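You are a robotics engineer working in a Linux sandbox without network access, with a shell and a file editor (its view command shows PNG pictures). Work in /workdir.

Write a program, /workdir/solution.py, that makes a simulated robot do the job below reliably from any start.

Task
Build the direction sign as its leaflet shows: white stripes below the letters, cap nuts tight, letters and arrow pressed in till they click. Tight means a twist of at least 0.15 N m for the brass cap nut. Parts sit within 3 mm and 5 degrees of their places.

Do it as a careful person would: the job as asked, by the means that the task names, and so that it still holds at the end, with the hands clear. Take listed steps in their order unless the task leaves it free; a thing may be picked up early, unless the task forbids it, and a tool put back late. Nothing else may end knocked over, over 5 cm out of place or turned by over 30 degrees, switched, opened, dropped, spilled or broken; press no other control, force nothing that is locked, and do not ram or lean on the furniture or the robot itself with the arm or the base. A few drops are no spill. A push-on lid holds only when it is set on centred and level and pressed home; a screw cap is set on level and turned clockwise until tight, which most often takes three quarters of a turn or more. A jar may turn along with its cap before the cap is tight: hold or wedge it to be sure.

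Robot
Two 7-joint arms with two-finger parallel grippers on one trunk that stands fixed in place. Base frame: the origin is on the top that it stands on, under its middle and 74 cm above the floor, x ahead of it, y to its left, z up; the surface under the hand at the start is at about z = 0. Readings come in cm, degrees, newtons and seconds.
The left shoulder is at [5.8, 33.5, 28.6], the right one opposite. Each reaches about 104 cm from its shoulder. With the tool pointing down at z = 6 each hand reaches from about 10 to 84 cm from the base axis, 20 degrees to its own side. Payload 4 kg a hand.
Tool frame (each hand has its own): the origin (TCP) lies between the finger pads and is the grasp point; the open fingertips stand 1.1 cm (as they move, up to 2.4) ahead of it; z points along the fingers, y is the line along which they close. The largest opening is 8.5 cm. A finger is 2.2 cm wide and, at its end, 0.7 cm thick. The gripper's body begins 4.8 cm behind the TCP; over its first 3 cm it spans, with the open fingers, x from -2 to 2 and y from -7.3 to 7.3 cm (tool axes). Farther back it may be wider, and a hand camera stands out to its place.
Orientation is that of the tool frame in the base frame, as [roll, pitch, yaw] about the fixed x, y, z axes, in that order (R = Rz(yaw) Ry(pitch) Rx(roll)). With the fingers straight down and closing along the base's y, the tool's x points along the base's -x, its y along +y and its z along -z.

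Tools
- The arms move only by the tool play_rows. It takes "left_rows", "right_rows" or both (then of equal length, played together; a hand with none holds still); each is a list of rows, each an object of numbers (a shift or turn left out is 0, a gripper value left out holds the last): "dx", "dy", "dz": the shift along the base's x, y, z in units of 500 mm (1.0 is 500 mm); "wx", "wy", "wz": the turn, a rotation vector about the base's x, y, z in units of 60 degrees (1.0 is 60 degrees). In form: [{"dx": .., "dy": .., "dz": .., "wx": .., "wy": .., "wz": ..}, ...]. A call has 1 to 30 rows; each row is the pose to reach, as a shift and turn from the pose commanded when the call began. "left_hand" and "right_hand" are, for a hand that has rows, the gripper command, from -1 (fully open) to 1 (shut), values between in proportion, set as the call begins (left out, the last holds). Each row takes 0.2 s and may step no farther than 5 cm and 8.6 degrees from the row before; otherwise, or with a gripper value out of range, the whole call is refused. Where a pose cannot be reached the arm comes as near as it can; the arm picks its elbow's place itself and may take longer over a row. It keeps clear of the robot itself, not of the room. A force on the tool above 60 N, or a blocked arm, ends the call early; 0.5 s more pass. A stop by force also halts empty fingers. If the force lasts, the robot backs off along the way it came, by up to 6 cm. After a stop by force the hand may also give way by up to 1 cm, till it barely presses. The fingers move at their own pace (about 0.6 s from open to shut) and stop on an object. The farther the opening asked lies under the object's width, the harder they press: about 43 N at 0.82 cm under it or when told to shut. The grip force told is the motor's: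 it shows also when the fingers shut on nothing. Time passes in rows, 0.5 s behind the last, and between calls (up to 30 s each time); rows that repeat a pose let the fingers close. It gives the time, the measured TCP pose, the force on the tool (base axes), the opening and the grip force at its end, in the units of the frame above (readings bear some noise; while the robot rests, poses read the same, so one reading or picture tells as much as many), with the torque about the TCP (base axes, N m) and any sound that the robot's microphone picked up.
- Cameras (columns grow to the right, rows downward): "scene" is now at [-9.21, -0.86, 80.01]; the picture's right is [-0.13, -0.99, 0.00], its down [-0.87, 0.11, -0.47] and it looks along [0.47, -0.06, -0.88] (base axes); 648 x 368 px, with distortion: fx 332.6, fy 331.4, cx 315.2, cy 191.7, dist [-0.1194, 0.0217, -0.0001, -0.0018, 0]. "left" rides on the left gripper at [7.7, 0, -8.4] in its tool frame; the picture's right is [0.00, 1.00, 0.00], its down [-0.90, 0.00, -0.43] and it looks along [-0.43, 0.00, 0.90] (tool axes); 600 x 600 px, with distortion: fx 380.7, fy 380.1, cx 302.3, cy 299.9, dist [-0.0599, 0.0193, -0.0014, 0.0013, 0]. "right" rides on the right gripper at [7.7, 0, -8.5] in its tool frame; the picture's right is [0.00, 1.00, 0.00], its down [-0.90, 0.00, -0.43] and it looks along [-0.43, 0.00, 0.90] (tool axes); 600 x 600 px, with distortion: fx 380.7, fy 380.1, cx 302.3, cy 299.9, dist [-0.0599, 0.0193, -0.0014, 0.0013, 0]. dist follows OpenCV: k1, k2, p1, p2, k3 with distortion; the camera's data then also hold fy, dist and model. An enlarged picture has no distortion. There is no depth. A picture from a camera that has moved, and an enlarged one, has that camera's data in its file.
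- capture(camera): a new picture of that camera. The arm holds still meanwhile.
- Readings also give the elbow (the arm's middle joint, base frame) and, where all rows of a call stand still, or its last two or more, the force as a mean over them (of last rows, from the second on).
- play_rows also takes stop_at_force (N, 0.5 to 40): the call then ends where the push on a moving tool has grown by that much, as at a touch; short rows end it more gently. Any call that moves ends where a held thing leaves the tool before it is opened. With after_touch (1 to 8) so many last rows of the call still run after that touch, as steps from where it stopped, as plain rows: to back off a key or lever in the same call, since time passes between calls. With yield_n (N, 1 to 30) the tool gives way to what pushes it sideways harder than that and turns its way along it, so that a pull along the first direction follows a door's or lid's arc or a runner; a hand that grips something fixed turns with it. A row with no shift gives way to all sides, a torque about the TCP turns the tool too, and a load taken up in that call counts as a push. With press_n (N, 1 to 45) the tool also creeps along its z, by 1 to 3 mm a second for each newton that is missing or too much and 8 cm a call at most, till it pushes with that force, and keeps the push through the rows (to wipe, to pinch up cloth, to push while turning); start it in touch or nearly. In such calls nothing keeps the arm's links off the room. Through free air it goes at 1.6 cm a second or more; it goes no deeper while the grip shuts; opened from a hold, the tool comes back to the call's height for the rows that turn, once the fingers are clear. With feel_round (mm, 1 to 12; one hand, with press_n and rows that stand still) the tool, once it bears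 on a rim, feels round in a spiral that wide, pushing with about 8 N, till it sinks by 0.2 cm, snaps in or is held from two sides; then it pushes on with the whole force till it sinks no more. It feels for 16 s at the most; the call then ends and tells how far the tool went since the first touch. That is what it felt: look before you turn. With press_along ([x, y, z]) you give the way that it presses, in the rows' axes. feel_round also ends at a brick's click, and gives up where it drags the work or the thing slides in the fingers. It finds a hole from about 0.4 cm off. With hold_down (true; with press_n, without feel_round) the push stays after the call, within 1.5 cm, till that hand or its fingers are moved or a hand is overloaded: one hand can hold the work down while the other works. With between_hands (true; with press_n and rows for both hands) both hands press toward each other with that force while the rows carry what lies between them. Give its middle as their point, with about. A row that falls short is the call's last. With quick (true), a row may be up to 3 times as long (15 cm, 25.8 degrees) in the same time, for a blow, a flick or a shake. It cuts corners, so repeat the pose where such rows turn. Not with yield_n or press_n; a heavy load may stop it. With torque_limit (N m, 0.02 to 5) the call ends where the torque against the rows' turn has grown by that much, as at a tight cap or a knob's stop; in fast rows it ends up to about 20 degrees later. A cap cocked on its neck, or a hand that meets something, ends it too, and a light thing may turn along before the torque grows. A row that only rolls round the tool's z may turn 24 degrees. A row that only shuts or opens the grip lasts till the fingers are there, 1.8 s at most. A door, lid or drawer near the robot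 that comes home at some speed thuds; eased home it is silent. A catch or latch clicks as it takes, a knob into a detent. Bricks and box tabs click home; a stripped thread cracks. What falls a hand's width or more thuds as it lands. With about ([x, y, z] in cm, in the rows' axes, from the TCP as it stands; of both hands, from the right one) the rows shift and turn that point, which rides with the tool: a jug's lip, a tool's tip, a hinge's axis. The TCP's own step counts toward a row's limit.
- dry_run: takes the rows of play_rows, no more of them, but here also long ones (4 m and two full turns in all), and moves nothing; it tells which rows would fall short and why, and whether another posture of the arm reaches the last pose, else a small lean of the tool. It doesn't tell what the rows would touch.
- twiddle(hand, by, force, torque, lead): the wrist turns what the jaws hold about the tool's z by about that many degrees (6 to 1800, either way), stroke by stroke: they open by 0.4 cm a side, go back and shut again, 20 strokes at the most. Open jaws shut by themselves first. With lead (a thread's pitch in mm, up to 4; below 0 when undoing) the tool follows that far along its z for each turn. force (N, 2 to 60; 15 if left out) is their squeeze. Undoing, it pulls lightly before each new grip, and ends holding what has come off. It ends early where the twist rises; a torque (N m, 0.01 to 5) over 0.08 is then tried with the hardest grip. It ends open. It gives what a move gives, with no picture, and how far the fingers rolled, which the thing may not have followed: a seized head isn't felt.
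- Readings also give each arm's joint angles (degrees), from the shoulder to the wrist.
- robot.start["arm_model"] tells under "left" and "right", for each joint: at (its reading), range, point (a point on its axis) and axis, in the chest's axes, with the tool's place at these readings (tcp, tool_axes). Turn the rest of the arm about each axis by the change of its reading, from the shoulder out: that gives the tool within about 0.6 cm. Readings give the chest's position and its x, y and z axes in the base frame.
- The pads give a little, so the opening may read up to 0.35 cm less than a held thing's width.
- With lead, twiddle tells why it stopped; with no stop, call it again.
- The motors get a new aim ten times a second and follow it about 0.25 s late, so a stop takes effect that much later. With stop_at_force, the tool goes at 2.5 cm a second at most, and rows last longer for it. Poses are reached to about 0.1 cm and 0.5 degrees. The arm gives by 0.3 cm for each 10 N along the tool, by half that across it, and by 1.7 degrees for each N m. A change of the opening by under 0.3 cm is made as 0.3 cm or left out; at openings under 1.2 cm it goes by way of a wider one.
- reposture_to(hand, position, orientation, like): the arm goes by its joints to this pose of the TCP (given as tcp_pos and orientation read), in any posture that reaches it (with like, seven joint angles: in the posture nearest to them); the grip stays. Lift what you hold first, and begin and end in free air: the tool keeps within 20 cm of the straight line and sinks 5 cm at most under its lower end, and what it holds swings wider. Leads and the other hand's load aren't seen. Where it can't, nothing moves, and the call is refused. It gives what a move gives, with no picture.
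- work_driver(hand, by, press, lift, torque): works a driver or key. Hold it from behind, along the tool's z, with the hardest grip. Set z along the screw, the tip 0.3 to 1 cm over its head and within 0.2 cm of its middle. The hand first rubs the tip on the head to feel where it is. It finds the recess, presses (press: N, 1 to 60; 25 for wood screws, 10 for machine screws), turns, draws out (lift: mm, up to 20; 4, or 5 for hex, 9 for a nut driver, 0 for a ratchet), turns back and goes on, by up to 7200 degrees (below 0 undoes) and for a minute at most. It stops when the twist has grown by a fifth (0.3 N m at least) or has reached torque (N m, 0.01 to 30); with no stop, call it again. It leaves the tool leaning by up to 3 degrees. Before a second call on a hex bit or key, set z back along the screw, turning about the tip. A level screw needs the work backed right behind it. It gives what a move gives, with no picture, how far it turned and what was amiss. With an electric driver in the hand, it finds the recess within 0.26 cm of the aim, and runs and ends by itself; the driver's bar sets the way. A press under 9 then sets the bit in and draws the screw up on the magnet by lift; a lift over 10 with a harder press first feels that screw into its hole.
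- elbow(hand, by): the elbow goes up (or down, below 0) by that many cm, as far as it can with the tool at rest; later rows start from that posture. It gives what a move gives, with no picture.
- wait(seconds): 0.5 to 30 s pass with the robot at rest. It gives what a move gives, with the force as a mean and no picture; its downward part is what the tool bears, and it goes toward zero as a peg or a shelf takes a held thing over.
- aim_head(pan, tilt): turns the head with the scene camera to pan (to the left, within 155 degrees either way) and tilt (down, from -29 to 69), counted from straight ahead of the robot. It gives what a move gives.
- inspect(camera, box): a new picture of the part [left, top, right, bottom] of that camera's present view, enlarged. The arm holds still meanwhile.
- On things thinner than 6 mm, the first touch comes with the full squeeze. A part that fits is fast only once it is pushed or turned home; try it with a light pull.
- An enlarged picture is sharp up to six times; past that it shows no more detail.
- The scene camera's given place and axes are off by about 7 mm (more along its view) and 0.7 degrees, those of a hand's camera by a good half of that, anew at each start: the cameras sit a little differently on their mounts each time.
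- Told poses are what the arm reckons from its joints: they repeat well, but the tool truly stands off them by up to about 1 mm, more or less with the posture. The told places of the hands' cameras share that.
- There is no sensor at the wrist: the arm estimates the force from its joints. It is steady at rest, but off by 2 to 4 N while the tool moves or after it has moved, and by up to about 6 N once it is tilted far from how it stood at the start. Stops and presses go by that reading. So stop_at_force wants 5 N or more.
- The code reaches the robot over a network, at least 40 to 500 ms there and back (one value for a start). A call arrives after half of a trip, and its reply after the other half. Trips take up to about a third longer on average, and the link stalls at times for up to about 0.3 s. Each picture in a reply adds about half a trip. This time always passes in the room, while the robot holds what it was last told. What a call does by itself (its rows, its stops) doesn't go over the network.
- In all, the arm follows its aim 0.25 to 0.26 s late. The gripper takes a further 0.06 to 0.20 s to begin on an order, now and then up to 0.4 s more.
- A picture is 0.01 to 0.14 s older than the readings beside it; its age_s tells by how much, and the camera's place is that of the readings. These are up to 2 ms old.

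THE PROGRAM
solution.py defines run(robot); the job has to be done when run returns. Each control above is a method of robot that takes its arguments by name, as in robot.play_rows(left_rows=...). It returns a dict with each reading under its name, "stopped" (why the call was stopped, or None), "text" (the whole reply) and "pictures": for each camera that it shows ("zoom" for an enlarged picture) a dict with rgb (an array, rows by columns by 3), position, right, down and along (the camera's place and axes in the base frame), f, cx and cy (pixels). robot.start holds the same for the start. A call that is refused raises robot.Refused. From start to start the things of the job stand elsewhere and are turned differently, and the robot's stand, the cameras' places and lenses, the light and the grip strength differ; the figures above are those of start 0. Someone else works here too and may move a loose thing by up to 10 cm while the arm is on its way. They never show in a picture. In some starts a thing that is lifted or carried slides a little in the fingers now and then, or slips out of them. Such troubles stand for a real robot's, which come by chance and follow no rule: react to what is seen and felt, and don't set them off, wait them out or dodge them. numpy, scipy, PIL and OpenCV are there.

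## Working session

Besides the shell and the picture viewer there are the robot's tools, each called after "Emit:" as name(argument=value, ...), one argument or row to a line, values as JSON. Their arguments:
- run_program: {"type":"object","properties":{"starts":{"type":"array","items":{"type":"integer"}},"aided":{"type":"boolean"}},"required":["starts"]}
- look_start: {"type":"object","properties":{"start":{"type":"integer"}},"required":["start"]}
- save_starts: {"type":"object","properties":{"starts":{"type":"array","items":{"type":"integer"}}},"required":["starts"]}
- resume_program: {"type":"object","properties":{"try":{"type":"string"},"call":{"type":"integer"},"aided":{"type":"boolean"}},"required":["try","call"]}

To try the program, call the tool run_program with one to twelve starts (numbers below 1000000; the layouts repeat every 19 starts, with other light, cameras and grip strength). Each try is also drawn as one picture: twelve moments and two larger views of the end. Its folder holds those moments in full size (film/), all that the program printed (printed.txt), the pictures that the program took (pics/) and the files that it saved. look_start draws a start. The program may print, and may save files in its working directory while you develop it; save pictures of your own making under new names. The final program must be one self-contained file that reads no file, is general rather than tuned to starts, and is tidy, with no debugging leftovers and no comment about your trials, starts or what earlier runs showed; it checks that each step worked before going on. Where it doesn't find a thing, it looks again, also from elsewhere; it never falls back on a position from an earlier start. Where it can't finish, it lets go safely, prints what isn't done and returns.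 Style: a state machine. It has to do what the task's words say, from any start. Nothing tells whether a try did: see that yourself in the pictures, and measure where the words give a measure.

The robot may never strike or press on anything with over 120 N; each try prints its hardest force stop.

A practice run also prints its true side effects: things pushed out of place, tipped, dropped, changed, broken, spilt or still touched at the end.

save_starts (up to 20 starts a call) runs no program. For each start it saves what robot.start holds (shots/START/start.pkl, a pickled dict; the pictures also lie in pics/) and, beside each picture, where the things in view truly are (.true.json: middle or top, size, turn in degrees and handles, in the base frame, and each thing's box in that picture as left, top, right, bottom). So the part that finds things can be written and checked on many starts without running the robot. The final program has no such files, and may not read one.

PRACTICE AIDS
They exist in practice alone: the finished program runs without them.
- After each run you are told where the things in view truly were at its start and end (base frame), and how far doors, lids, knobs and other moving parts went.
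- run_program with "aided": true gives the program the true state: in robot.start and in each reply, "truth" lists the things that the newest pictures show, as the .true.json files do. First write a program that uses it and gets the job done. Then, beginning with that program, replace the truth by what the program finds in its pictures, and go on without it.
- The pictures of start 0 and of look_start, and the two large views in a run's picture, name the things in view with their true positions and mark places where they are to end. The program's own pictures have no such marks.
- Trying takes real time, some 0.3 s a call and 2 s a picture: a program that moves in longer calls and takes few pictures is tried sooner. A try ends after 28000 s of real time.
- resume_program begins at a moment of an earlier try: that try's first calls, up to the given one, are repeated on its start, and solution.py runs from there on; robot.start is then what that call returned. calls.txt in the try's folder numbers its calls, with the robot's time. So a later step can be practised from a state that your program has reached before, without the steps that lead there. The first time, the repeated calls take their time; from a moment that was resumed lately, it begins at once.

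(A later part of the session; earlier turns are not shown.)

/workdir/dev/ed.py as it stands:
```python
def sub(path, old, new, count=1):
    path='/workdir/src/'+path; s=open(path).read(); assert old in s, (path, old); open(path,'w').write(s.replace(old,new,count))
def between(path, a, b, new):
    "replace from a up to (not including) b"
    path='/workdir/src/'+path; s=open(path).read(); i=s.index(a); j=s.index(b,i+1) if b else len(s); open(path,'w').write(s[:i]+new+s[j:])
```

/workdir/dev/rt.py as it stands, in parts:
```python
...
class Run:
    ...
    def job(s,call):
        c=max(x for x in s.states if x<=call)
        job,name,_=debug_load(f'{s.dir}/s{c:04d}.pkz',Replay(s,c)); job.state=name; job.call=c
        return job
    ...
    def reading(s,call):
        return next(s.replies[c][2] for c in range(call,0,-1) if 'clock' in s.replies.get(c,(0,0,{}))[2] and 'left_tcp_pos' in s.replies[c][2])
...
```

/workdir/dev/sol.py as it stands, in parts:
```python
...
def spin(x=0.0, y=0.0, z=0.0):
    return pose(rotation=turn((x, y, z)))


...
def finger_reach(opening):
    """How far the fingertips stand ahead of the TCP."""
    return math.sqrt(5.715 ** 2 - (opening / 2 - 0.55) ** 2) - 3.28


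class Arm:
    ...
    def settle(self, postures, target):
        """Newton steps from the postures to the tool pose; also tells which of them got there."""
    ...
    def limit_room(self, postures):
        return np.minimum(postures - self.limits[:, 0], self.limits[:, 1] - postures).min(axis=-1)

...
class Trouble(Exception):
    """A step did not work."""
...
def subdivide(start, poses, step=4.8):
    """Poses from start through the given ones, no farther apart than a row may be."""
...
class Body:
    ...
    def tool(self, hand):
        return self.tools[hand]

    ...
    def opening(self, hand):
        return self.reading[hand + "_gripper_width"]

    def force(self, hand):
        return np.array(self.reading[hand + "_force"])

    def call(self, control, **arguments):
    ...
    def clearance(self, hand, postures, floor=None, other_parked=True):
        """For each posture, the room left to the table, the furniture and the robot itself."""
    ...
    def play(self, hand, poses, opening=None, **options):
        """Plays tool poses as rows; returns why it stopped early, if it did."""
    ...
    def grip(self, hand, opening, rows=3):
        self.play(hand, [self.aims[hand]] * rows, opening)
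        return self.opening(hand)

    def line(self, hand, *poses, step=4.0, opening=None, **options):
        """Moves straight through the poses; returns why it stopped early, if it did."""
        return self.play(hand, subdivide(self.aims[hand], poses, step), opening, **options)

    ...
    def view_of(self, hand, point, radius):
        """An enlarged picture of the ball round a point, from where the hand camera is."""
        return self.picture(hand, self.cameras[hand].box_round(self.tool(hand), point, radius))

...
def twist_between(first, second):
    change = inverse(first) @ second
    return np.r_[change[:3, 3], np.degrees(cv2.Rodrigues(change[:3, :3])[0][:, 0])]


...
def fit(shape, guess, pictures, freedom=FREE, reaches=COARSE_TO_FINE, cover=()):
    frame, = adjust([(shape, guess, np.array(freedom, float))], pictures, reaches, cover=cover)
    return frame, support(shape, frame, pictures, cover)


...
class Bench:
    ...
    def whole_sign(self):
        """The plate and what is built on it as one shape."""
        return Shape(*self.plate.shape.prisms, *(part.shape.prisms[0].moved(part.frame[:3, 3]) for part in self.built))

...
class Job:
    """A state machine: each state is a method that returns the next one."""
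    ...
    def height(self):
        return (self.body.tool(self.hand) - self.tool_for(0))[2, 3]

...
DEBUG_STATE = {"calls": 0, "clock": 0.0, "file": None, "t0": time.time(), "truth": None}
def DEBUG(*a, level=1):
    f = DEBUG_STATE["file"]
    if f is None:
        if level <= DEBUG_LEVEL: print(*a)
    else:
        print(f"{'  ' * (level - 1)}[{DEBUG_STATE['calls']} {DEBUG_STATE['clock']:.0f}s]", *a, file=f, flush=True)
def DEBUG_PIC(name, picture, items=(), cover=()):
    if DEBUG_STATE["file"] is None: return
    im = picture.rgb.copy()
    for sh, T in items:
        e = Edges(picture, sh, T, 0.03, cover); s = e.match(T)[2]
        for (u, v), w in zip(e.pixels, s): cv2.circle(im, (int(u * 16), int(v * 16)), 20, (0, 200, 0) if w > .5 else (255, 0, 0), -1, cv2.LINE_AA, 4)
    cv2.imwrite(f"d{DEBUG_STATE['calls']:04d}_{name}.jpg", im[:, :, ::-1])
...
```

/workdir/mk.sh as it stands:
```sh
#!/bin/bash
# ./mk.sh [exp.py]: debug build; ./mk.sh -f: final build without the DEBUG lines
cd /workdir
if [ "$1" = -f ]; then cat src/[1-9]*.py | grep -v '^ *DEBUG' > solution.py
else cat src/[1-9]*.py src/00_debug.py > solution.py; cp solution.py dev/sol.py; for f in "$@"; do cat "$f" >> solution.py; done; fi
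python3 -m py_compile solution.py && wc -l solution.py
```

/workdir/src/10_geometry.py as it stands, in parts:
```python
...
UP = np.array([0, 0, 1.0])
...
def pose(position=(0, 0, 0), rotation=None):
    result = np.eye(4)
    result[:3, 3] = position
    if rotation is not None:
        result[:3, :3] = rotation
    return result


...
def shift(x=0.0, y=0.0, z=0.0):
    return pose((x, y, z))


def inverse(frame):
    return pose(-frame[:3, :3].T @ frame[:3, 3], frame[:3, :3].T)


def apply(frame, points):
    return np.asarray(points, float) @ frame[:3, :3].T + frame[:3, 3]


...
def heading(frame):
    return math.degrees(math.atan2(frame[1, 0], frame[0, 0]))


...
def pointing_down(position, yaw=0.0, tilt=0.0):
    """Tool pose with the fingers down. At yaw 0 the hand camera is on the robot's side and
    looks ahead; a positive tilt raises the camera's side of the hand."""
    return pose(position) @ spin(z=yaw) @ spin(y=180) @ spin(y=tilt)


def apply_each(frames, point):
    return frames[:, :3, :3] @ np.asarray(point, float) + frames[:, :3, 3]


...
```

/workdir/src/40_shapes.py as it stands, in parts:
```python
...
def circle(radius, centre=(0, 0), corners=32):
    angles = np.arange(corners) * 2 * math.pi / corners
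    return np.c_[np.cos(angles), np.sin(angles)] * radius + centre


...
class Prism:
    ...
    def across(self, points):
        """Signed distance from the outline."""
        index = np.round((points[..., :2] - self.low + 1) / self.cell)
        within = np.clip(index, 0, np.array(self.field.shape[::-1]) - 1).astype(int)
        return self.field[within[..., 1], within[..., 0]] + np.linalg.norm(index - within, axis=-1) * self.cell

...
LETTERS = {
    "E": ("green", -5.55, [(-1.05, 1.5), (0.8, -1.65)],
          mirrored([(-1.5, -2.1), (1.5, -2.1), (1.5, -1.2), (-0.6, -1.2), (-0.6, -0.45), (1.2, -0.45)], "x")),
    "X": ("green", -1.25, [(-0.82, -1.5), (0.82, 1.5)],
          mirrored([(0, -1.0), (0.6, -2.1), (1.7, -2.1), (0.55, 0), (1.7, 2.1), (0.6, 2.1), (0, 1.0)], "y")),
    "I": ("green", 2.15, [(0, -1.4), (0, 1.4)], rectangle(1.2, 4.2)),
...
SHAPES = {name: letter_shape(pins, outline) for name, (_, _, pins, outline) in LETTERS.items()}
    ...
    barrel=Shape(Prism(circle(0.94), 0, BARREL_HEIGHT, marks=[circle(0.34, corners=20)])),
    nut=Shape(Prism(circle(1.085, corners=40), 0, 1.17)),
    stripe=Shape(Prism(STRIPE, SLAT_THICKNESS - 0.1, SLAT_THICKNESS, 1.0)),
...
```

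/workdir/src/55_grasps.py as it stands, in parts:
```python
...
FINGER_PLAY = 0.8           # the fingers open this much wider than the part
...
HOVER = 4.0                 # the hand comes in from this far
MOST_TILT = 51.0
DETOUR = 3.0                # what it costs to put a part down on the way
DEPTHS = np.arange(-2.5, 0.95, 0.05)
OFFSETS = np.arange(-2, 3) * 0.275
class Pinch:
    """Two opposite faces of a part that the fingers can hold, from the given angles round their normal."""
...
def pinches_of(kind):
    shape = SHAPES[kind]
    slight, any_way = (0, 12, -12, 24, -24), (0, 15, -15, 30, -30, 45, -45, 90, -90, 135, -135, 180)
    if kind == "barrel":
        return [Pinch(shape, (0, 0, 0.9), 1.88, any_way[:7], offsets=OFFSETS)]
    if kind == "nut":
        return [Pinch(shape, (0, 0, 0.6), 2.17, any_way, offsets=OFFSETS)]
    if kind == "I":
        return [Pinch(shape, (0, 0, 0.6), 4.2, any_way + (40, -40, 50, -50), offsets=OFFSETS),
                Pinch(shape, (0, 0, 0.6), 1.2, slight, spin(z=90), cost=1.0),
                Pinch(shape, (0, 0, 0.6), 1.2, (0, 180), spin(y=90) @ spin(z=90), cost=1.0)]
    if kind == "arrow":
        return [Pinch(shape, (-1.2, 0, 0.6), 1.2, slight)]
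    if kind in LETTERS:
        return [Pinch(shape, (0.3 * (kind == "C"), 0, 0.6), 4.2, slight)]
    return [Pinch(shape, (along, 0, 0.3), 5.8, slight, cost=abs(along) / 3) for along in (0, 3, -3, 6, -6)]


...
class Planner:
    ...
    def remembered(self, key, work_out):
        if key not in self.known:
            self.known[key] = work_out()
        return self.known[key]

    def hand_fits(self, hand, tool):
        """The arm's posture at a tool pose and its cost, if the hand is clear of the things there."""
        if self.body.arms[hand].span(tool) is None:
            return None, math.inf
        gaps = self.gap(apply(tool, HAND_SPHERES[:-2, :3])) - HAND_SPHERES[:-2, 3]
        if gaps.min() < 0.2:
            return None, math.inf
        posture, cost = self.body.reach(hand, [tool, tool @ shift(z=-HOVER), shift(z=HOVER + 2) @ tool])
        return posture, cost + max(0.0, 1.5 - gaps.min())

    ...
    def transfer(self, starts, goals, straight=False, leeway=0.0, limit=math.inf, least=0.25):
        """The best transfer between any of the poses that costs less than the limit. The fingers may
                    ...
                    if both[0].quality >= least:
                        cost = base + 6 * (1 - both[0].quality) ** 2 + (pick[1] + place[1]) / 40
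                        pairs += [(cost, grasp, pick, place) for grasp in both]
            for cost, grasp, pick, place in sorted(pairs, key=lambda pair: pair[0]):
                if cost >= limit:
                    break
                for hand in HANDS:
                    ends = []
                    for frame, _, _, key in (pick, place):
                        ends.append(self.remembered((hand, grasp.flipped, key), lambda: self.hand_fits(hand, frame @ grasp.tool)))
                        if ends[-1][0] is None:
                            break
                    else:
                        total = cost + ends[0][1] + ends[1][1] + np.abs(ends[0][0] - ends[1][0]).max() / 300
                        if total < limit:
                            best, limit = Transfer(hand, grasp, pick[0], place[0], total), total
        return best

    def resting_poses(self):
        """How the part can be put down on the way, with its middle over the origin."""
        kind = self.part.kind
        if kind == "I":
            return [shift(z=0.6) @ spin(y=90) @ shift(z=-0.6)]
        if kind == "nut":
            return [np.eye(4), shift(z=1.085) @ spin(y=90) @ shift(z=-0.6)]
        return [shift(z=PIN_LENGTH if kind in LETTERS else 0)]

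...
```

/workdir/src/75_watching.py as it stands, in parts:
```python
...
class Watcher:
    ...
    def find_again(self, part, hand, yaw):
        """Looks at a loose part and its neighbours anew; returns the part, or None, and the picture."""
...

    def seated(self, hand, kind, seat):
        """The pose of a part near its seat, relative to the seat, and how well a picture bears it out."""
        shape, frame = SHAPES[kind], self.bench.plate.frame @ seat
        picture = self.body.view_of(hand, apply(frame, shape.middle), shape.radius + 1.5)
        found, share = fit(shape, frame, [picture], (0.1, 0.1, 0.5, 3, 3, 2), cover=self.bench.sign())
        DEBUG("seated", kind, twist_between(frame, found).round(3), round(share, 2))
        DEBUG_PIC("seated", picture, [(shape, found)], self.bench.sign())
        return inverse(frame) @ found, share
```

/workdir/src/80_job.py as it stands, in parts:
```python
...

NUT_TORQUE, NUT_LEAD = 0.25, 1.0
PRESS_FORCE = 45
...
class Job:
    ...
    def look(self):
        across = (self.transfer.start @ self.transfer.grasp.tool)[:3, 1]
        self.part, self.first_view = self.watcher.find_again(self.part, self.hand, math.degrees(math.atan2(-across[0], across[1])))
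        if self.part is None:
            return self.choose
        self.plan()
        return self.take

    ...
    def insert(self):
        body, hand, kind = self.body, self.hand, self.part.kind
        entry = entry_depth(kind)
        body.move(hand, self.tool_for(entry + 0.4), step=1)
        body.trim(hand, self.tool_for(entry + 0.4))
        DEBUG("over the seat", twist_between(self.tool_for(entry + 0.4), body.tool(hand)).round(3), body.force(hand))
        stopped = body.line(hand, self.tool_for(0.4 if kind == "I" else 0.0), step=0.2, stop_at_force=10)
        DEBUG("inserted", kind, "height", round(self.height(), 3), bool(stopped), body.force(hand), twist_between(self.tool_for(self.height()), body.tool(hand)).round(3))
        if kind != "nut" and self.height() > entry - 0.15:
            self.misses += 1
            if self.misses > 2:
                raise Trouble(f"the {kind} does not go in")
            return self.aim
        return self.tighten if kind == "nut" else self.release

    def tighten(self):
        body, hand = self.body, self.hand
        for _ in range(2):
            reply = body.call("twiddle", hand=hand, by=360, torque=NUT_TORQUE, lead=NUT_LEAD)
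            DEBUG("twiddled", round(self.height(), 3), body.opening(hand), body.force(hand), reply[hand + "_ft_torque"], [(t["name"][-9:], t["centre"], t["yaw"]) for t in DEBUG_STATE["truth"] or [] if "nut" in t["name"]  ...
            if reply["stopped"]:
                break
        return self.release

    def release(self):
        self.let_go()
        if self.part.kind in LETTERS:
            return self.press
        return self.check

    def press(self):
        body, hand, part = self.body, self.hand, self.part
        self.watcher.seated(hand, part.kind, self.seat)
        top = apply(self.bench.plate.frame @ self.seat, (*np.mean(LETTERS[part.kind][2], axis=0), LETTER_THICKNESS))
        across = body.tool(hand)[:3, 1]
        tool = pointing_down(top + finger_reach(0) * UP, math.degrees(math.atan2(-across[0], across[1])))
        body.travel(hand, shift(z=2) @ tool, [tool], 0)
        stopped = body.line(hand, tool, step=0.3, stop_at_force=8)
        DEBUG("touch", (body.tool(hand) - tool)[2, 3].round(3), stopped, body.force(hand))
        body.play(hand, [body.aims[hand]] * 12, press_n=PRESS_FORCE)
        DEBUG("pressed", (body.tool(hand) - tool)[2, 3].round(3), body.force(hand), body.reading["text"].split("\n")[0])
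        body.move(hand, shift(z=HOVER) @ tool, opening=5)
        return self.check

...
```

```bash
cd /workdir && cat > exp/r.py <<'EOF'
DEBUG_RESUME=("012_start0",238,"test")
def TR():
    t=DEBUG_STATE["truth"]; n=[x for x in t if "nut" in x["name"] and x["centre"][2]>3]; p=[x for x in t if "plate" in x["name"]]
    return (n[0]["yaw"],n[0]["centre"]) if n else None,(p[0]["yaw"],p[0]["centre"][:2]) if p else None
def test(self):
    b,h=self.body,self.hand
    for tq in (0.05,0.1,0.15,0.2,0.3,0.4,0.6,0.9):
        b.call("twiddle",hand=h,by=90,torque=tq,lead=1.0)
        DEBUG(tq,round(self.height(),2),TR())
    b.grip(h,0,1); T=b.aims[h]; DEBUG(b.opening(h),b.reading[h+"_finger_force"])
    b.play(h,[T@spin(z=a) for a in (-20,-40,-60)]); DEBUG("back",TR())
    b.play(h,[T@spin(z=a) for a in range(-40,61,20)]); DEBUG("fast",TR(),b.reading[h+"_ft_torque"])
    b.play(h,[T@spin(z=a) for a in (40,20,0)]); DEBUG("back",TR())
    b.play(h,[T@spin(z=a) for a in range(5,100,5)],torque_limit=0.3); DEBUG("limit",TR(),round(twist_between(T,b.tool(h))[5],1),b.reading[h+"_ft_torque"])
    b.grip(h,3.2); DEBUG(b.reading[h+"_ft_torque"][2],TR())
Job.test=test
EOF
./mk.sh exp/r.py; cd dev; python3 -c "
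from rt import *
R=Run('014_start0')
print([(c,r['left_finger_force'],r['left_gripper_width']) for c,(n,k,r) in R.replies.items()][::4])"
```

```text
2130 solution.py
[(239, 43.0, 2.21), (243, 42.5, 2.21), (247, 43.2, 2.21), (251, 42.5, 2.21), (255, 43.0, 2.16), (259, 42.2, 2.21), (263, 42.8, 2.21), (267, 0.1, 3.17)]
```

Emit:
resume_program(
  try="012_start0",
  call=238,
  aided=true,
)

```text
start 0: the program ran to its end; ended at 693 s after 14 calls; force stops 0; side effects: none; picture: runs/015_start0/film.png
truly, at the start (base frame, cm): dark sign backplate middle [33.3, -9.1, 2.2], turned -91.0 degrees; green sign slat middle [37.2, -38.0, 1.9], turned 0.0 degrees; blue sign slat middle [37.2, -47.0, 1.9], turned 0.0 degrees; standoff barrel middle [21.5, -16.5, 0.9], turned -173.0 degrees; standoff barrel middle [13.1, 1.3, 0.9], turned -54.0 degrees; standoff barrel middle [47.4, -1.1, 0.9], turned 20.0 degrees; standoff barrel middle [47.1, -7.0, 0.9], turned 109.0 degrees; brass cap nut middle [48.1, -14.1, 0.7], turned -158.0 degrees; brass cap nut middle [40.3, -32.3, 0.7], turned 98.0 degrees; brass cap nut middle [30.2, -57.0, 0.7], turned -40.0 degrees; brass cap nut middle [20.5, -27.5, 0.7], turned -156.0 degrees; white letter e middle [61.9, 26.9, 1.0], turned -113.0 degrees; white letter x middle [34.1, 41.6, 1.0], turned -93.0 degrees; white letter i middle [48.7, 37.0, 0.6], turned 139.0 degrees; white letter t middle [47.3, 7.8, 0.8], turned 86.0 degrees; white letter w middle [27.6, 11.8, 0.9], turned -150.0 degrees
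truly, at the end (base frame, cm): dark sign backplate middle [33.3, -9.2, 2.2], turned -91.0 degrees; green sign slat middle [37.8, -9.1, 3.3], turned -91.0 degrees; blue sign slat middle [28.8, -9.1, 3.3], turned -91.0 degrees; standoff barrel middle [28.6, -21.4, 2.1], turned -174.0 degrees; brass cap nut middle [37.7, -21.4, 4.3], turned -165.0 degrees; brass cap nut middle [40.3, -32.3, 0.7], turned 98.0 degrees; brass cap nut middle [30.2, -57.0, 0.7], turned -40.0 degrees; brass cap nut middle [20.5, -27.5, 0.7], turned -156.0 degrees; white letter x middle [34.1, 41.6, 1.0], turned -93.0 degrees; white letter i middle [48.7, 37.0, 0.6], turned 139.0 degrees; white letter t middle [47.3, 7.8, 0.8], turned 86.0 degrees; white letter w middle [27.6, 11.8, 0.9], turned -150.0 degrees; white letter c middle [7.3, 10.7, 0.9], turned 121.0 degrees; white pinned arrow middle [17.4, -7.3, 1.0], turned -87.0 degrees; direction sign leaflet middle [62.2, -5.2, 13.3], turned -93.0 degrees
end at call 252 clock 693.0 cpu 1
```

```bash
cd /workdir && cat runs/015_start0/log.txt | cut -c1-300
```

```text
[238 0s] == test nut left cpu 1
[239 583s]    > twiddle ['fingers rolled: 0.0', 'strokes: 2', 'stopped: the twist at the wrist rose to the torque asked for']
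[239 583s] 0.05 0.3 ((-146.0, [37.7, -21.4, 4.3]), (-91.0, [33.3, -9.2]))
[240 594s]    > twiddle ['fingers rolled: 1.0', 'strokes: 2', 'stopped: the twist at the wrist rose to the torque asked for']
[240 594s] 0.1 0.28 ((-150.0, [37.7, -21.4, 4.3]), (-91.0, [33.3, -9.2]))
[241 605s]    > twiddle ['fingers rolled: 2.0', 'strokes: 2', 'stopped: the twist at the wrist rose to the torque asked for']
[241 605s] 0.15 0.28 ((-154.0, [37.7, -21.4, 4.3]), (-91.0, [33.3, -9.2]))
[242 617s]    > twiddle ['fingers rolled: 1.0', 'strokes: 2', 'stopped: the twist at the wrist rose to the torque asked for']
[242 617s] 0.2 0.28 ((-159.0, [37.7, -21.4, 4.3]), (-91.0, [33.3, -9.2]))
[243 628s]    > twiddle ['fingers rolled: 1.0', 'strokes: 2', 'stopped: the twist at the wrist rose to the torque asked for']
[243 628s] 0.3 0.28 ((-162.0, [37.7, -21.4, 4.3]), (-91.0, [33.3, -9.2]))
[244 643s]    > twiddle ['fingers rolled: 90.0', 'strokes: 2']
[244 643s] 0.4 0.27 ((-165.0, [37.7, -21.4, 4.3]), (-91.0, [33.3, -9.2]))
[245 666s]    > twiddle ['fingers rolled: 90.0', 'strokes: 2']
[245 666s] 0.6 0.34 ((-166.0, [37.7, -21.4, 4.3]), (-91.0, [33.3, -9.2]))
[246 680s]    > twiddle ['fingers rolled: 90.0', 'strokes: 2']
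[246 680s] 0.9 0.3 ((-166.0, [37.7, -21.4, 4.3]), (-91.0, [33.3, -9.2]))
[247 681s] 2.16 42.4
[248 682s] back ((-132.0, [37.7, -21.4, 4.3]), (-90.0, [33.3, -9.2]))
[249 687s]    > play_rows ['left hand out of reach, approached as far as the arm can: row 6 (row 6: joint 7 at its end (1 is at the shoulder); short by 0.2 cm and 17.0 degrees)']
[249 687s] fast ((-167.0, [37.7, -21.4, 4.3]), (-91.0, [33.3, -9.2])) [-0.08, -0.45, -0.05]
[250 689s] back ((-165.0, [37.7, -21.4, 4.3]), (-91.0, [33.3, -9.2]))
[251 691s]    > play_rows ['stopped in row 7 (left hand): the torque grew by the amount asked; the commanded pose is now the measured one']
[251 691s] limit ((-165.0, [37.7, -21.4, 4.3]), (-91.0, [33.3, -9.2])) 14.4 [-0.43, -0.04, -0.19]
[252 693s] -0.23 ((-165.0, [37.7, -21.4, 4.3]), (-91.0, [33.3, -9.2]))
```

```bash
cd /workdir
cd dev; python3 -c "
from rt import *
R=Run('014_start0'); job=R.job(238); print(job.body.arms['left'].limits.tolist())
for c in (239,242,250,258,266): r=R.replies[c][2]; print(c,r['left_joint angles'],r['left_tcp_pos'],r[\"left joints allow a turn about the tool's z of\"])
R=Run('015_start0')
for c in range(239,253): r=R.replies[c][2]; print(c,r['clock'],r['left_joint angles'],r['left_tcp_pos'])
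"
```

```text
[[-175.0, 175.0], [-126.0, 126.0], [-175.0, 175.0], [2.0, 145.0], [-175.0, 175.0], [-117.0, 117.0], [-175.0, 175.0]]
239 [47.4, 61.8, -31.5, 56.8, 29.1, 69.9, 104.9] [37.75, -21.46, 6.44] [80.0, -320.0]
242 [49.7, 60.5, -25.2, 57.1, 23.5, 68.5, 77.8] [37.74, -21.45, 6.44] [110.0, -290.0]
250 [47.3, 62.0, -32.1, 56.7, 29.8, 70.2, 108.3] [37.75, -21.47, 6.43] [80.0, -320.0]
258 [45.0, 63.3, -38.4, 57.2, 35.7, 71.2, 137.7] [37.73, -21.46, 6.42] [40.0, -350.0]
266 [43.4, 65.1, -44.1, 56.4, 40.9, 73.5, 167.1] [37.75, -21.51, 6.42] [10.0, -360.0]
239 582.6 [47.3, 61.7, -31.6, 57.1, 29.2, 69.6, 105.3] [37.74, -21.46, 6.43]
240 593.9 [47.0, 61.7, -32.1, 57.6, 29.9, 69.3, 108.0] [37.73, -21.45, 6.41]
241 605.0 [46.7, 61.7, -32.8, 57.9, 30.5, 69.0, 111.0] [37.73, -21.44, 6.41]
242 616.6 [46.1, 61.9, -34.3, 58.2, 32.0, 69.1, 117.9] [37.76, -21.45, 6.41]
243 628.0 [45.9, 62.1, -34.9, 58.2, 32.5, 69.3, 120.8] [37.75, -21.45, 6.41]
244 643.0 [44.3, 63.5, -40.2, 57.8, 37.6, 71.2, 147.8] [37.71, -21.44, 6.4]
245 665.5 [46.5, 61.8, -33.9, 58.1, 32.0, 69.3, 120.0] [37.74, -21.45, 6.47]
246 679.9 [44.5, 63.2, -39.5, 58.2, 37.2, 70.7, 147.3] [37.73, -21.4, 6.43]
247 681.1 [44.5, 63.2, -39.5, 58.2, 37.2, 70.7, 147.3] [37.71, -21.43, 6.44]
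248 682.5 [60.3, 57.1, 1.7, 59.4, -1.8, 64.4, 108.1] [37.7, -21.43, 6.43]
249 687.2 [36.2, 85.0, -95.3, 58.7, 88.6, 97.9, 175.2] [37.68, -21.33, 6.51]
250 689.0 [38.0, 71.8, -65.3, 58.3, 60.8, 80.9, 125.9] [37.55, -21.32, 6.38]
251 691.4 [37.6, 72.7, -67.2, 58.2, 62.6, 81.9, 151.3] [37.62, -21.3, 6.35]
252 693.0 [37.6, 72.7, -67.3, 58.2, 62.6, 81.9, 151.3] [37.63, -21.3, 6.35]
```

```bash
cd /workdir/dev && python3 - <<'EOF'
from ed import *
sub('40_shapes.py','circle(1.085, corners=40)','circle(1.095, corners=40)')
sub('55_grasps.py','Pinch(shape, (0, 0, 0.6), 2.17,','Pinch(shape, (0, 0, 0.6), 2.19,')
sub('55_grasps.py','shift(z=1.085)','shift(z=1.095)')
sub('55_grasps.py','''    def hand_fits(self, hand, tool):
        """The arm's posture at a tool pose and its cost, if the hand is clear of the things there."""''','''    def hand_fits(self, hand, tool, roll):
        """The arm's posture at a tool pose and its cost, if the hand is clear of the things there
        and can roll on by so much."""''')
sub('55_grasps.py','''[tool, tool @ shift(z=-HOVER), shift(z=HOVER + 2) @ tool])''','''[tool @ shift(z=-HOVER), shift(z=HOVER + 2) @ tool]
                                        + [tool @ spin(z=angle) for angle in range(0, roll + 1, 45)])''')
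sub('55_grasps.py','''                    for frame, _, _, key in (pick, place):
                        ends.append(self.remembered((hand, grasp.flipped, key), lambda: self.hand_fits(hand, frame @ grasp.tool)))''','''                    for (frame, _, _, key), roll in ((pick, 0), (place, FIRST_STROKE * straight)):
                        ends.append(self.remembered((hand, grasp.flipped, key), lambda: self.hand_fits(hand, frame @ grasp.tool, roll)))''')
sub('55_grasps.py','''MOST_TILT = 51.0
''','''MOST_TILT = 51.0
FIRST_STROKE = 135          # a nut is turned by so much before it is let go for the first time
''')
between('75_watching.py','    def seated',None,'''    def seated(self, hand, kind, seat):
        """The pose of a part near its seat, relative to the seat, and how well a picture bears it out."""
        bench, shape = self.bench, SHAPES[kind]
        frame = bench.plate.frame @ seat
        picture = self.body.view_of(hand, apply(frame, shape.middle), shape.radius + 3)
        sign = bench.whole_sign()
        bench.plate.frame, _ = fit(sign, bench.plate.frame, [picture], (0.2, 0.2, 0.005, 0.01, 0.01, 0.2),
                                   cover=[(shape, frame), (shape, frame @ shift(z=0.5))])
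        frame = bench.plate.frame @ seat
        tilt = 3 if kind in LETTERS else 0.3
        found, share = fit(shape, frame, [picture], (0.03, 0.03, 0.5, tilt, tilt, 0.5), cover=[(sign, bench.plate.frame)])
        DEBUG("seated", kind, twist_between(frame, found).round(3), round(share, 2), bench.plate.frame[:3, 3], round(heading(bench.plate.frame), 2))
        DEBUG_PIC("seated", picture, [(shape, found), (sign, bench.plate.frame)], [(sign, bench.plate.frame)])
        return inverse(frame) @ found, share
''')
between('80_job.py','    def tighten','    def release','''    def roll_room(self, tool, way):
        """How far the hand can roll from a pose where it stands, in steps of a row."""
        arm = self.body.arms[self.hand]
        posture, angles = self.body.posture(self.hand), []
        for angle in way * ROLL_STEP * np.arange(1, 12):
            (posture,), (reached,) = arm.settle(posture, tool @ spin(z=angle))
            if (not reached or arm.limit_room(posture) < 4 or way * posture[6] > 130
                    or self.body.clearance(self.hand, posture, None, False)[0] < 0.3):
                break
            angles.append(angle)
        return angles

    def stroke(self, most):
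        """Lets go of the nut, rolls back, grips it hard and turns it; returns by how much."""
        body, hand = self.body, self.hand
        for way, opening in ((-1, self.transfer.grasp.width + FINGER_PLAY), (1, 0)):
            tool = pointing_down(self.axis, yaw_of(body.aims[hand]))
            angles = self.roll_room(tool, way)[:math.ceil(most / ROLL_STEP)]
            body.grip(hand, opening, 1)
            if way > 0 and abs(body.opening(hand) - self.transfer.grasp.width) > 0.4:
                raise Trouble("the nut is not between the fingers")
            stopped = body.play(hand, subdivide(body.aims[hand], [tool]) + [tool @ spin(z=angle) for angle in angles])
            if stopped:
                raise Trouble(f"the hand was stopped at the nut: {stopped}")
        DEBUG("stroke", len(angles) * ROLL_STEP, body.posture(hand).round(), (body.tool(hand) - tool)[:3, 3].round(2), body.force(hand), body.reading[hand + "_ft_torque"][2], [(t["centre"], t["yaw"]) for t in DEBUG_STATE["truth"] or [] if ("nut" in t["name"] and t["centre"][2] > 3) or "plate" in t["name"]])
        if len(angles) < 2:
            raise Trouble("there is no room to turn the nut")
        return len(angles) * ROLL_STEP

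    def start_thread(self):
        body, hand = self.body, self.hand
        nut, tool = body.tool(hand) @ self.held, body.tool(hand)
        about = pose(nut[:3, 3])
        body.line(hand, *(shift(z=-0.15) @ about @ spin(z=-angle) @ inverse(about) @ tool for angle in np.linspace(0, FIRST_STROKE, 18)))
        level = (self.bench.plate.frame @ self.seat)[2, 3] + 0.25 + finger_reach(self.transfer.grasp.width)
        self.axis = np.r_[nut[:2, 3], level]
        body.arms[hand].load = np.zeros((0, 4))
        self.held = None
        return self.tighten

    def tighten(self):
        """Turns the nut until a further full turn with the hardest grip no longer lowers it."""
        body, hand = self.body, self.hand
        wanted, before = 360 * NUT_TURNS - FIRST_STROKE, math.inf
        for _ in range(6):
            while wanted > 0:
                wanted -= self.stroke(max(wanted, 2 * ROLL_STEP))
            body.grip(hand, self.transfer.grasp.width + FINGER_PLAY, 1)
            body.play(hand, [body.aims[hand] @ spin(z=angle) for angle in self.roll_room(body.aims[hand], -1)] or [body.aims[hand]])
            off, share = self.watcher.seated(hand, "nut", self.seat)
            height = off[2, 3]
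            if before - height < 0.05 and height < 0.25:
                return self.release
            wanted, before = 360, height
        raise Trouble("the nut does not come tight")

''')
sub('80_job.py','return self.tighten if kind == "nut" else self.release','return self.start_thread if kind == "nut" else self.release')
sub('80_job.py','NUT_TORQUE, NUT_LEAD = 0.25, 1.0','NUT_TURNS, ROLL_STEP = 6, 22.5')
sub('80_job.py','''        across = (self.transfer.start @ self.transfer.grasp.tool)[:3, 1]
        self.part, self.first_view = self.watcher.find_again(self.part, self.hand, math.degrees(math.atan2(-across[0], across[1])))''','''        yaw = yaw_of(self.transfer.start @ self.transfer.grasp.tool)
        self.part, self.first_view = self.watcher.find_again(self.part, self.hand, yaw)''')
sub('80_job.py','''        across = body.tool(hand)[:3, 1]
        tool = pointing_down(top + finger_reach(0) * UP, math.degrees(math.atan2(-across[0], across[1])))''','''        tool = pointing_down(top + finger_reach(0) * UP, yaw_of(body.tool(hand)))''')
sub('10_geometry.py','''def apply_each''','''def yaw_of(tool):
    return math.degrees(math.atan2(-tool[0, 1], tool[1, 1]))


def apply_each''')
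EOF
cd .. && cat > exp/r.py <<'EOF'
DEBUG_RESUME=("011_start0",210,"choose")
EOF
./mk.sh exp/r.py
```

```text
2174 solution.py
```

Emit:
resume_program(
  try="011_start0",
  call=210,
  aided=true,
)

```text
start 0: the program ran to its end; ended at 403 s after 23 calls; force stops 0; side effects: way cap is still touched; picture: runs/016_start0/film.png
truly, at the start (base frame, cm): dark sign backplate middle [33.3, -9.1, 2.2], turned -91.0 degrees; green sign slat middle [37.2, -38.0, 1.9], turned 0.0 degrees; blue sign slat middle [37.2, -47.0, 1.9], turned 0.0 degrees; standoff barrel middle [21.5, -16.5, 0.9], turned -173.0 degrees; standoff barrel middle [13.1, 1.3, 0.9], turned -54.0 degrees; standoff barrel middle [47.4, -1.1, 0.9], turned 20.0 degrees; standoff barrel middle [47.1, -7.0, 0.9], turned 109.0 degrees; brass cap nut middle [48.1, -14.1, 0.7], turned -158.0 degrees; brass cap nut middle [40.3, -32.3, 0.7], turned 98.0 degrees; brass cap nut middle [30.2, -57.0, 0.7], turned -40.0 degrees; brass cap nut middle [20.5, -27.5, 0.7], turned -156.0 degrees; white letter e middle [61.9, 26.9, 1.0], turned -113.0 degrees; white letter x middle [34.1, 41.6, 1.0], turned -93.0 degrees; white letter i middle [48.7, 37.0, 0.6], turned 139.0 degrees; white letter t middle [47.3, 7.8, 0.8], turned 86.0 degrees; white letter w middle [27.6, 11.8, 0.9], turned -150.0 degrees
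truly, at the end (base frame, cm): dark sign backplate middle [33.3, -9.2, 2.2], turned -91.0 degrees; green sign slat middle [37.8, -9.1, 3.3], turned -91.0 degrees; blue sign slat middle [28.8, -9.0, 3.3], turned -91.0 degrees; standoff barrel middle [28.6, -21.3, 2.1], turned -174.0 degrees; standoff barrel middle [28.9, 3.1, 2.1], turned -83.0 degrees; standoff barrel middle [37.6, -21.4, 2.1], turned 112.0 degrees; brass cap nut middle [37.6, -21.4, 4.8], turned 68.0 degrees; brass cap nut middle [40.3, -32.3, 0.7], turned 98.0 degrees; brass cap nut middle [30.2, -57.0, 0.7], turned -40.0 degrees; brass cap nut middle [20.5, -27.5, 0.7], turned -156.0 degrees; white letter e middle [61.9, 26.9, 1.0], turned -113.0 degrees; white letter x middle [34.1, 41.6, 1.0], turned -93.0 degrees; white letter i middle [48.7, 37.0, 0.6], turned 139.0 degrees; white letter t middle [47.3, 7.8, 0.8], turned 86.0 degrees; white letter w middle [27.6, 11.8, 0.9], turned -150.0 degrees; white letter c middle [7.3, 10.7, 0.9], turned 121.0 degrees
CRASH File "solution.py", line 2051, in tighten
    wanted -= self.stroke(max(wanted, 2 * ROLL_STEP))
              ~~~~~~~~~~~^^^^^^^^^^^^^^^^^^^^^^^^^^^^
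  File "solution.py", line 2031, in stroke
    raise Trouble("there is no room to turn the nut")
<run_path>.Trouble: there is no room to turn the nut

end at call 233 clock 402.4 cpu 12
```

```bash
cd /workdir; cat runs/016_start0/log.txt | grep -v '^  [a-z\[]' | cut -c1-220 | head -60
```

```text
[210 0s] == choose nut left cpu 1
[210 0s] plan nut [ 48.2 -14.1   0.6] right final [ 37.5 -21.3   3.8] cost 0.3 grasp 2.19 0 0.0 0.45 0.83
[210 0s] == look nut right cpu 5
[214 370s] seen right ('nut', [48.1, -14.0, 0.6], 0.95)
[214 370s] plan nut [ 48.1 -14.    0.6] right final [ 37.5 -21.3   3.8] cost 0.3 grasp 2.19 0 0.0 0.45 0.83
[214 370s] == take nut right cpu 10
[216 376s] refined nut [ 48.055 -14.022   0.601] [ 0.   -0.    0.01 -0.05 -0.38 -0.  ] [0.92 0.98]
[219 381s] gripped 2.21 43.1 [-0.6  1.6  1. ] [-0.044  0.037  0.014  0.051 -0.215  0.099]
[220 382s] == aim nut right cpu 10
[222 384s] in hand nut [ 0.062 -0.07   0.045  0.091 -0.375 -0.003] 0.98 opening 2.21
[223 384s] plate [33.222 -9.054  0.008] -90.73 [ 0.022  0.036 -0.099  0.319  0.086  0.143] 0.7
[225 387s] in hand nut [-0.004 -0.011 -0.007 -0.01  -0.079 -0.008] 0.98 opening 2.21
[226 387s] plate [33.225 -9.051  0.008] -90.7 [-0.004  0.003 -0.     0.034 -0.012  0.029] 0.71
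[226 387s] seat stud [ 0.036 -0.017 -0.     0.     0.     0.   ] 0.74
[226 387s] == insert nut right cpu 11
[227 389s] over the seat [-0.004 -0.02  -0.016 -0.151 -0.042 -0.316] [0.8 1.4 0.3]
[228 391s]    > play_rows ['stopped in row 6 (right hand): touch']
[228 391s] inserted nut height 0.586 True [-0.6 -0.4  1.6] [-0.034 -0.03   0.    -0.15  -0.041 -0.216]
[228 391s] == start_thread nut right cpu 11
[229 396s] == tighten nut right cpu 12
[233 402s] stroke 0.0 [ 10.  29. -13. 126.  14.  26. 146.] [-0.05 -0.08 -0.06] [-0.1 -1.8  2.2] -0.01 [([33.3, -9.2, 2.2], -91.0), ([37.6, -21.4, 4.8], 68.0)]
[233 402s] Traceback (most recent call last):
  File "solution.py", line 2167, in DEBUG_RUN
    job.run(getattr(job, DEBUG_RESUME[2] if len(DEBUG_RESUME) > 2 else name))
    ~~~~~~~^^^^^^^^^^^^^^^^^^^^^^^^^^^^^^^^^^^^^^^^^^^^^^^^^^^^^^^^^^^^^^^^^^
  File "solution.py", line 1863, in run
    state = state()
  File "solution.py", line 2051, in tighten
    wanted -= self.stroke(max(wanted, 2 * ROLL_STEP))
              ~~~~~~~~~~~^^^^^^^^^^^^^^^^^^^^^^^^^^^^
  File "solution.py", line 2031, in stroke
    raise Trouble("there is no room to turn the nut")
<run_path>.Trouble: there is no room to turn the nut
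```

```bash
cd /workdir/dev; python3 -c "
from rt import *
R=Run('016_start0')
for c in range(226,234):
    n,k,r=R.replies[c]
    if n=='play_rows': print(c,r['clock'],len(k['right_rows']),r['right_joint angles'],r['right_tcp_pos'],r['right_orientation'],r[\"right joints allow a turn about the tool's z of\"],r['right_gripper_width'])
job=R.job(229); b=job.body; arm=b.arms['right']; T=b.tool('right'); q=b.posture('right')
for a in (-45,-22,0,22):
    (p,),(ok,)=arm.settle(q,T@spin(z=a)); print(a,p.round(),ok,b.clearance('right',p,None,False))
"
```

```text
227 389.1 2 [18.1, 26.9, -2.7, 125.6, 3.1, 27.2, 157.3] [37.61, -21.41, 7.31] [-179.9, 0.4, -179.5] [360.0, -90.0] 2.21
228 391.2 6 [18.0, 27.8, -2.7, 125.8, 3.4, 26.2, 156.9] [37.64, -21.42, 6.78] [-179.9, 0.4, -179.6] [360.0, -90.0] 2.21
229 395.7 18 [46.1, 31.2, 35.7, 126.0, -33.6, 33.0, 59.9] [37.64, -21.43, 6.75] [-179.7, 0.5, 45.1] [280.0, -220.0] 2.21
230 397.5 1 [46.0, 31.2, 35.6, 126.0, -33.6, 33.1, 59.8] [37.63, -21.44, 6.74] [-179.6, 0.6, 45.0] [280.0, -220.0] 2.96
231 400.1 7 [10.3, 29.4, -13.2, 125.5, 14.7, 26.5, 145.5] [37.55, -21.28, 6.28] [-179.9, 0.0, -179.4] [360.0, -90.0] 2.96
232 401.5 1 [10.0, 29.4, -13.2, 125.6, 14.5, 26.5, 145.6] [37.55, -21.42, 6.27] [180.0, 0.0, -179.8] [360.0, -90.0] 2.16
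233 402.4 1 [10.0, 29.4, -13.2, 125.6, 14.5, 26.5, 145.6] [37.55, -21.42, 6.27] [180.0, 0.0, -179.8] [360.0, -90.0] 2.16
-45 [ 34.  29.  19. 126. -19.  29.  90.] True [7.605]
-22 [ 42.  30.  30. 126. -28.  31.  76.] True [7.613]
0 [ 46.  31.  36. 126. -34.  33.  60.] True [7.626]
22 [ 50.  33.  42. 126. -39.  35.  43.] True [7.643]
```

```bash
cd /workdir/dev && python3 - <<'EOF'
from ed import *
sub('80_job.py','''            (posture,), (reached,) = arm.settle(posture, tool @ spin(z=angle))
            if (not reached or arm.limit_room(posture) < 4 or way * posture[6] > 130
''','''            wrist = max(abs(posture[6]), 130)
            (posture,), (reached,) = arm.settle(posture, tool @ spin(z=angle))
            if (not reached or arm.limit_room(posture) < 4 or abs(posture[6]) > wrist
''')
EOF
cd .. && cat > exp/r.py <<'EOF'
DEBUG_RESUME=("016_start0",229)
EOF
./mk.sh exp/r.py
```

```text
2175 solution.py
```

Emit:
resume_program(
  try="016_start0",
  call=229,
  aided=true,
)

```text
start 0: the program ran to its end; ended at 1172 s after 355 calls; force stops 0; side effects: way i is still touched; picture: runs/017_start0/film.png
truly, at the start (base frame, cm): dark sign backplate middle [33.3, -9.1, 2.2], turned -91.0 degrees; green sign slat middle [37.2, -38.0, 1.9], turned 0.0 degrees; blue sign slat middle [37.2, -47.0, 1.9], turned 0.0 degrees; standoff barrel middle [21.5, -16.5, 0.9], turned -173.0 degrees; standoff barrel middle [13.1, 1.3, 0.9], turned -54.0 degrees; standoff barrel middle [47.4, -1.1, 0.9], turned 20.0 degrees; standoff barrel middle [47.1, -7.0, 0.9], turned 109.0 degrees; brass cap nut middle [48.1, -14.1, 0.7], turned -158.0 degrees; brass cap nut middle [40.3, -32.3, 0.7], turned 98.0 degrees; brass cap nut middle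 [30.2, -57.0, 0.7], turned -40.0 degrees; brass cap nut middle [20.5, -27.5, 0.7], turned -156.0 degrees; white letter e middle [61.9, 26.9, 1.0], turned -113.0 degrees; white letter x middle [34.1, 41.6, 1.0], turned -93.0 degrees; white letter i middle [48.7, 37.0, 0.6], turned 139.0 degrees; white letter t middle [47.3, 7.8, 0.8], turned 86.0 degrees; white letter w middle [27.6, 11.8, 0.9], turned -150.0 degrees
truly, at the end (base frame, cm): dark sign backplate middle [33.2, -9.3, 2.2], turned -91.0 degrees; green sign slat middle [37.7, -9.3, 3.3], turned -91.0 degrees; blue sign slat middle [28.7, -9.2, 3.3], turned -91.0 degrees; standoff barrel middle [28.9, 3.0, 2.1], turned -82.0 degrees; brass cap nut middle [37.4, -21.6, 4.3], turned -172.0 degrees; brass cap nut middle [37.9, 2.8, 4.3], turned 109.0 degrees; brass cap nut middle [28.9, 3.0, 4.3], turned -62.0 degrees; brass cap nut middle [28.4, -21.4, 4.3], turned -178.0 degrees; white letter e middle [61.9, 26.9, 1.0], turned -113.0 degrees; white letter x middle [34.1, 41.6, 1.0], turned -93.0 degrees; white letter i middle [37.6, -10.3, 4.6], turned -90.0 degrees; white letter t middle [47.3, 7.8, 0.8], turned 86.0 degrees; white letter w middle [27.6, 11.8, 0.9], turned -150.0 degrees; white letter c middle [7.3, 10.7, 0.9], turned 121.0 degrees; white pinned arrow middle [17.4, -7.3, 1.0], turned -87.0 degrees; direction sign leaflet middle [62.2, -5.2, 13.3], turned -93.0 degrees
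CRASH DEBUG_RESUME) > 2 else name))
    ~~~~~~~^^^^^^^^^^^^^^^^^^^^^^^^^^^^^^^^^^^^^^^^^^^^^^^^^^^^^^^^^^^^^^^^^^
  File "solution.py", line 1863, in run
    state = state()
  File "solution.py", line 2001, in insert
    raise Trouble(f"the {kind} does not go in")
<run_path>.Trouble: the I does not go in

end at call 584 clock 1171.4 cpu 43
```

```bash
cd /workdir; cat runs/017_start0/log.txt | grep -v '^  [a-z\[]' | cut -c1-200 | head -24; echo ...; grep -v '^  [a-z\[]' runs/017_start0/log.txt | grep -E 'seated|inserted|== tighten|Trouble'| cut -c1-200
```

```text
[229 0s] == tighten nut right cpu 1
[233 405s] stroke 247.5 [ 69.  52.  77. 128. -64.  59. -66.] [-0.03 -0.26 -0.06] [-1.4 -5.9 -1.8] 0.05 [([33.3, -9.1, 2.2], -91.0)]
[237 416s] stroke 247.5 [ 68.  50.  74. 128. -62.  56. -90.] [-0.09 -0.13 -0.07] [-1.5 -5.6  0.9] 0.01 [([33.3, -9.1, 2.2], -90.0)]
[241 427s] stroke 247.5 [ 64.  44.  66. 128. -58.  48. -95.] [-0.02 -0.1  -0.03] [-2.3 -3.5  2. ] -0.17 [([33.3, -9.1, 2.2], -90.0)]
[245 438s] stroke 247.5 [ 64.  44.  66. 128. -58.  48. -94.] [-0.03 -0.08 -0.05] [-1.7 -4.9 -0.3] -0.04 [([33.3, -9.1, 2.2], -91.0)]
[249 450s] stroke 247.5 [ 64.  44.  66. 127. -58.  49. -95.] [-0.08 -0.11 -0.05] [-3.3 -5.7 -1. ] -0.09 [([33.2, -9.1, 2.2], -91.0)]
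[253 461s] stroke 247.5 [ 64.  43.  65. 127. -57.  48. -95.] [-0.01 -0.08 -0.01] [-4.3 -3.3 -0.5] 0.13 [([33.2, -9.1, 2.2], -91.0)]
[257 472s] stroke 247.5 [ 64.  44.  65. 127. -57.  48. -95.] [ 0.01 -0.04 -0.07] [-0.3 -2.2 -0.4] 0.0 [([33.3, -9.1, 2.2], -91.0)]
[261 483s] stroke 247.5 [ 64.  43.  64. 127. -57.  48. -96.] [-0.1  -0.08 -0.05] [ 0.5 -3.6  0.5] -0.07 [([33.2, -9.1, 2.2], -91.0)]
[265 489s] stroke 45.0 [ 64.  43.  64. 127. -57.  47. -95.] [-0.07 -0.01  0.01] [-2.4  0.1  1.3] 0.23 [([33.1, -9.1, 2.2], -91.0)]
[268 494s] seated nut [ 0.026  0.071  0.005 -0.316 -0.047 -0.027] 0.93 [33.019 -9.011  0.008] -90.68
[272 503s] stroke 247.5 [ 45.  31.  33. 127. -33.  31. -53.] [-0.15 -0.09  0.02] [-4.6 -3.4  1.2] 0.28 [([33.1, -9.1, 2.2], -91.0), ([37.4, -21.4, 4.3], -172.0)]
[276 510s] stroke 112.5 [ 43.  31.  31. 127. -32.  30. -54.] [-0.14 -0.09 -0.03] [-5.4 -4.   2.3] 0.32 [([33.1, -9.1, 2.2], -91.0), ([37.4, -21.4, 4.3], -172.0)]
[279 516s] seated nut [-0.014  0.065 -0.054 -0.122 -0.075  0.001] 0.99 [33.046 -9.045  0.007] -90.75
[283 524s] stroke 247.5 [ 35.  29.  20. 127. -21.  27. -43.] [-0.06 -0.17  0.01] [-2.6 -3.4  0.7] 0.17 [([33.1, -9.1, 2.2], -91.0), ([37.4, -21.4, 4.3], -172.0)]
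[287 532s] stroke 112.5 [ 34.  29.  19. 127. -20.  27. -43.] [-0.05 -0.21 -0.02] [-1.7 -5.1  2. ] 0.08 [([33.1, -9.1, 2.2], -91.0), ([37.4, -21.4, 4.3], -172.0)]
[290 538s] seated nut [-0.017  0.066 -0.069 -0.135 -0.101 -0.002] 0.98 [33.032 -9.03   0.007] -90.82
[290 538s] == release nut right cpu 3
[292 541s] == check nut right cpu 3
[293 541s] seated nut [-0.008  0.055 -0.058 -0.115 -0.033 -0.   ] 0.96 [33.088 -9.024  0.006] -90.96
[293 541s] == choose  right cpu 3
[293 541s] plan nut [ 40.2 -32.3   0.6] right final [37.8  3.1  3.5] cost 0.3 grasp 2.19 0 0.0 0.45 0.83
[293 541s] == look nut right cpu 5
[293 541s] reposture right [-26.  45. -71. 122.  54.  55. 104.] [-18.  31.   0. 101. -15.  64. 147.]
...
[229 0s] == tighten nut right cpu 1
[268 494s] seated nut [ 0.026  0.071  0.005 -0.316 -0.047 -0.027] 0.93 [33.019 -9.011  0.008] -90.68
[279 516s] seated nut [-0.014  0.065 -0.054 -0.122 -0.075  0.001] 0.99 [33.046 -9.045  0.007] -90.75
[290 538s] seated nut [-0.017  0.066 -0.069 -0.135 -0.101 -0.002] 0.98 [33.032 -9.03   0.007] -90.82
[293 541s] seated nut [-0.008  0.055 -0.058 -0.115 -0.033 -0.   ] 0.96 [33.088 -9.024  0.006] -90.96
[315 576s] inserted nut height 0.475 False [ 2.  -1.3  7.6] [-0.197  0.034  0.007  0.231  0.399  0.197]
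[316 580s] == tighten nut right cpu 8
[355 681s] seated nut [ 0.007 -0.036  0.106  0.059  0.052 -0.009] 0.97 [33.098 -9.068 -0.065] -91.47
[366 703s] seated nut [ 0.005 -0.037  0.107  0.068  0.018  0.012] 0.97 [33.09  -9.059 -0.064] -91.54
[369 706s] seated nut [ 0.009 -0.039  0.112  0.079  0.023  0.025] 0.94 [33.084 -9.061 -0.063] -91.53
[388 742s] inserted nut height 0.69 True [ 0.2 -0.3 -0.2] [ 0.02   0.016  0.     0.298  0.134 -0.093]
[389 746s] == tighten nut left cpu 15
[428 852s] seated nut [-0.018 -0.009  0.018  0.026 -0.032  0.   ] 0.98 [33.215 -9.147  0.036] -91.19
[439 873s] seated nut [-0.023 -0.01   0.016  0.011  0.023 -0.007] 0.98 [33.244 -9.165  0.036] -91.17
[442 876s] seated nut [-0.02  -0.008  0.01   0.014  0.003 -0.004] 0.95 [33.229 -9.17   0.037] -91.18
[470 937s] inserted nut height 0.651 True [-0.2  0.7  1.8] [ 0.014  0.095 -0.    -0.246 -0.107 -0.199]
[471 942s] == tighten nut right cpu 21
[510 1043s] seated nut [ 0.015 -0.001  0.032 -0.001  0.005 -0.031] 0.98 [33.117 -9.241 -0.08 ] -91.4
[521 1064s] seated nut [ 0.007  0.007  0.019 -0.001  0.042 -0.005] 0.99 [33.162 -9.221 -0.081] -91.42
[524 1068s] seated nut [ 0.003  0.006  0.002  0.015  0.042 -0.003] 0.97 [33.152 -9.23  -0.082] -91.43
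[562 1148s] inserted I height 0.934 True [ 0.6 -1.   0.2] [ 0.012  0.049 -0.013  0.066 -0.176 -0.293]
[575 1162s] inserted I height 1.03 True [0.  0.1 0.6] [ 0.032  0.036 -0.034  0.076  0.164 -0.082]
[584 1171s] inserted I height 0.911 True [1.3 0.7 0.6] [-0.001 -0.013  0.001 -0.176 -0.265 -0.111]
    raise Trouble(f"the {kind} does not go in")
<run_path>.Trouble: the I does not go in
```

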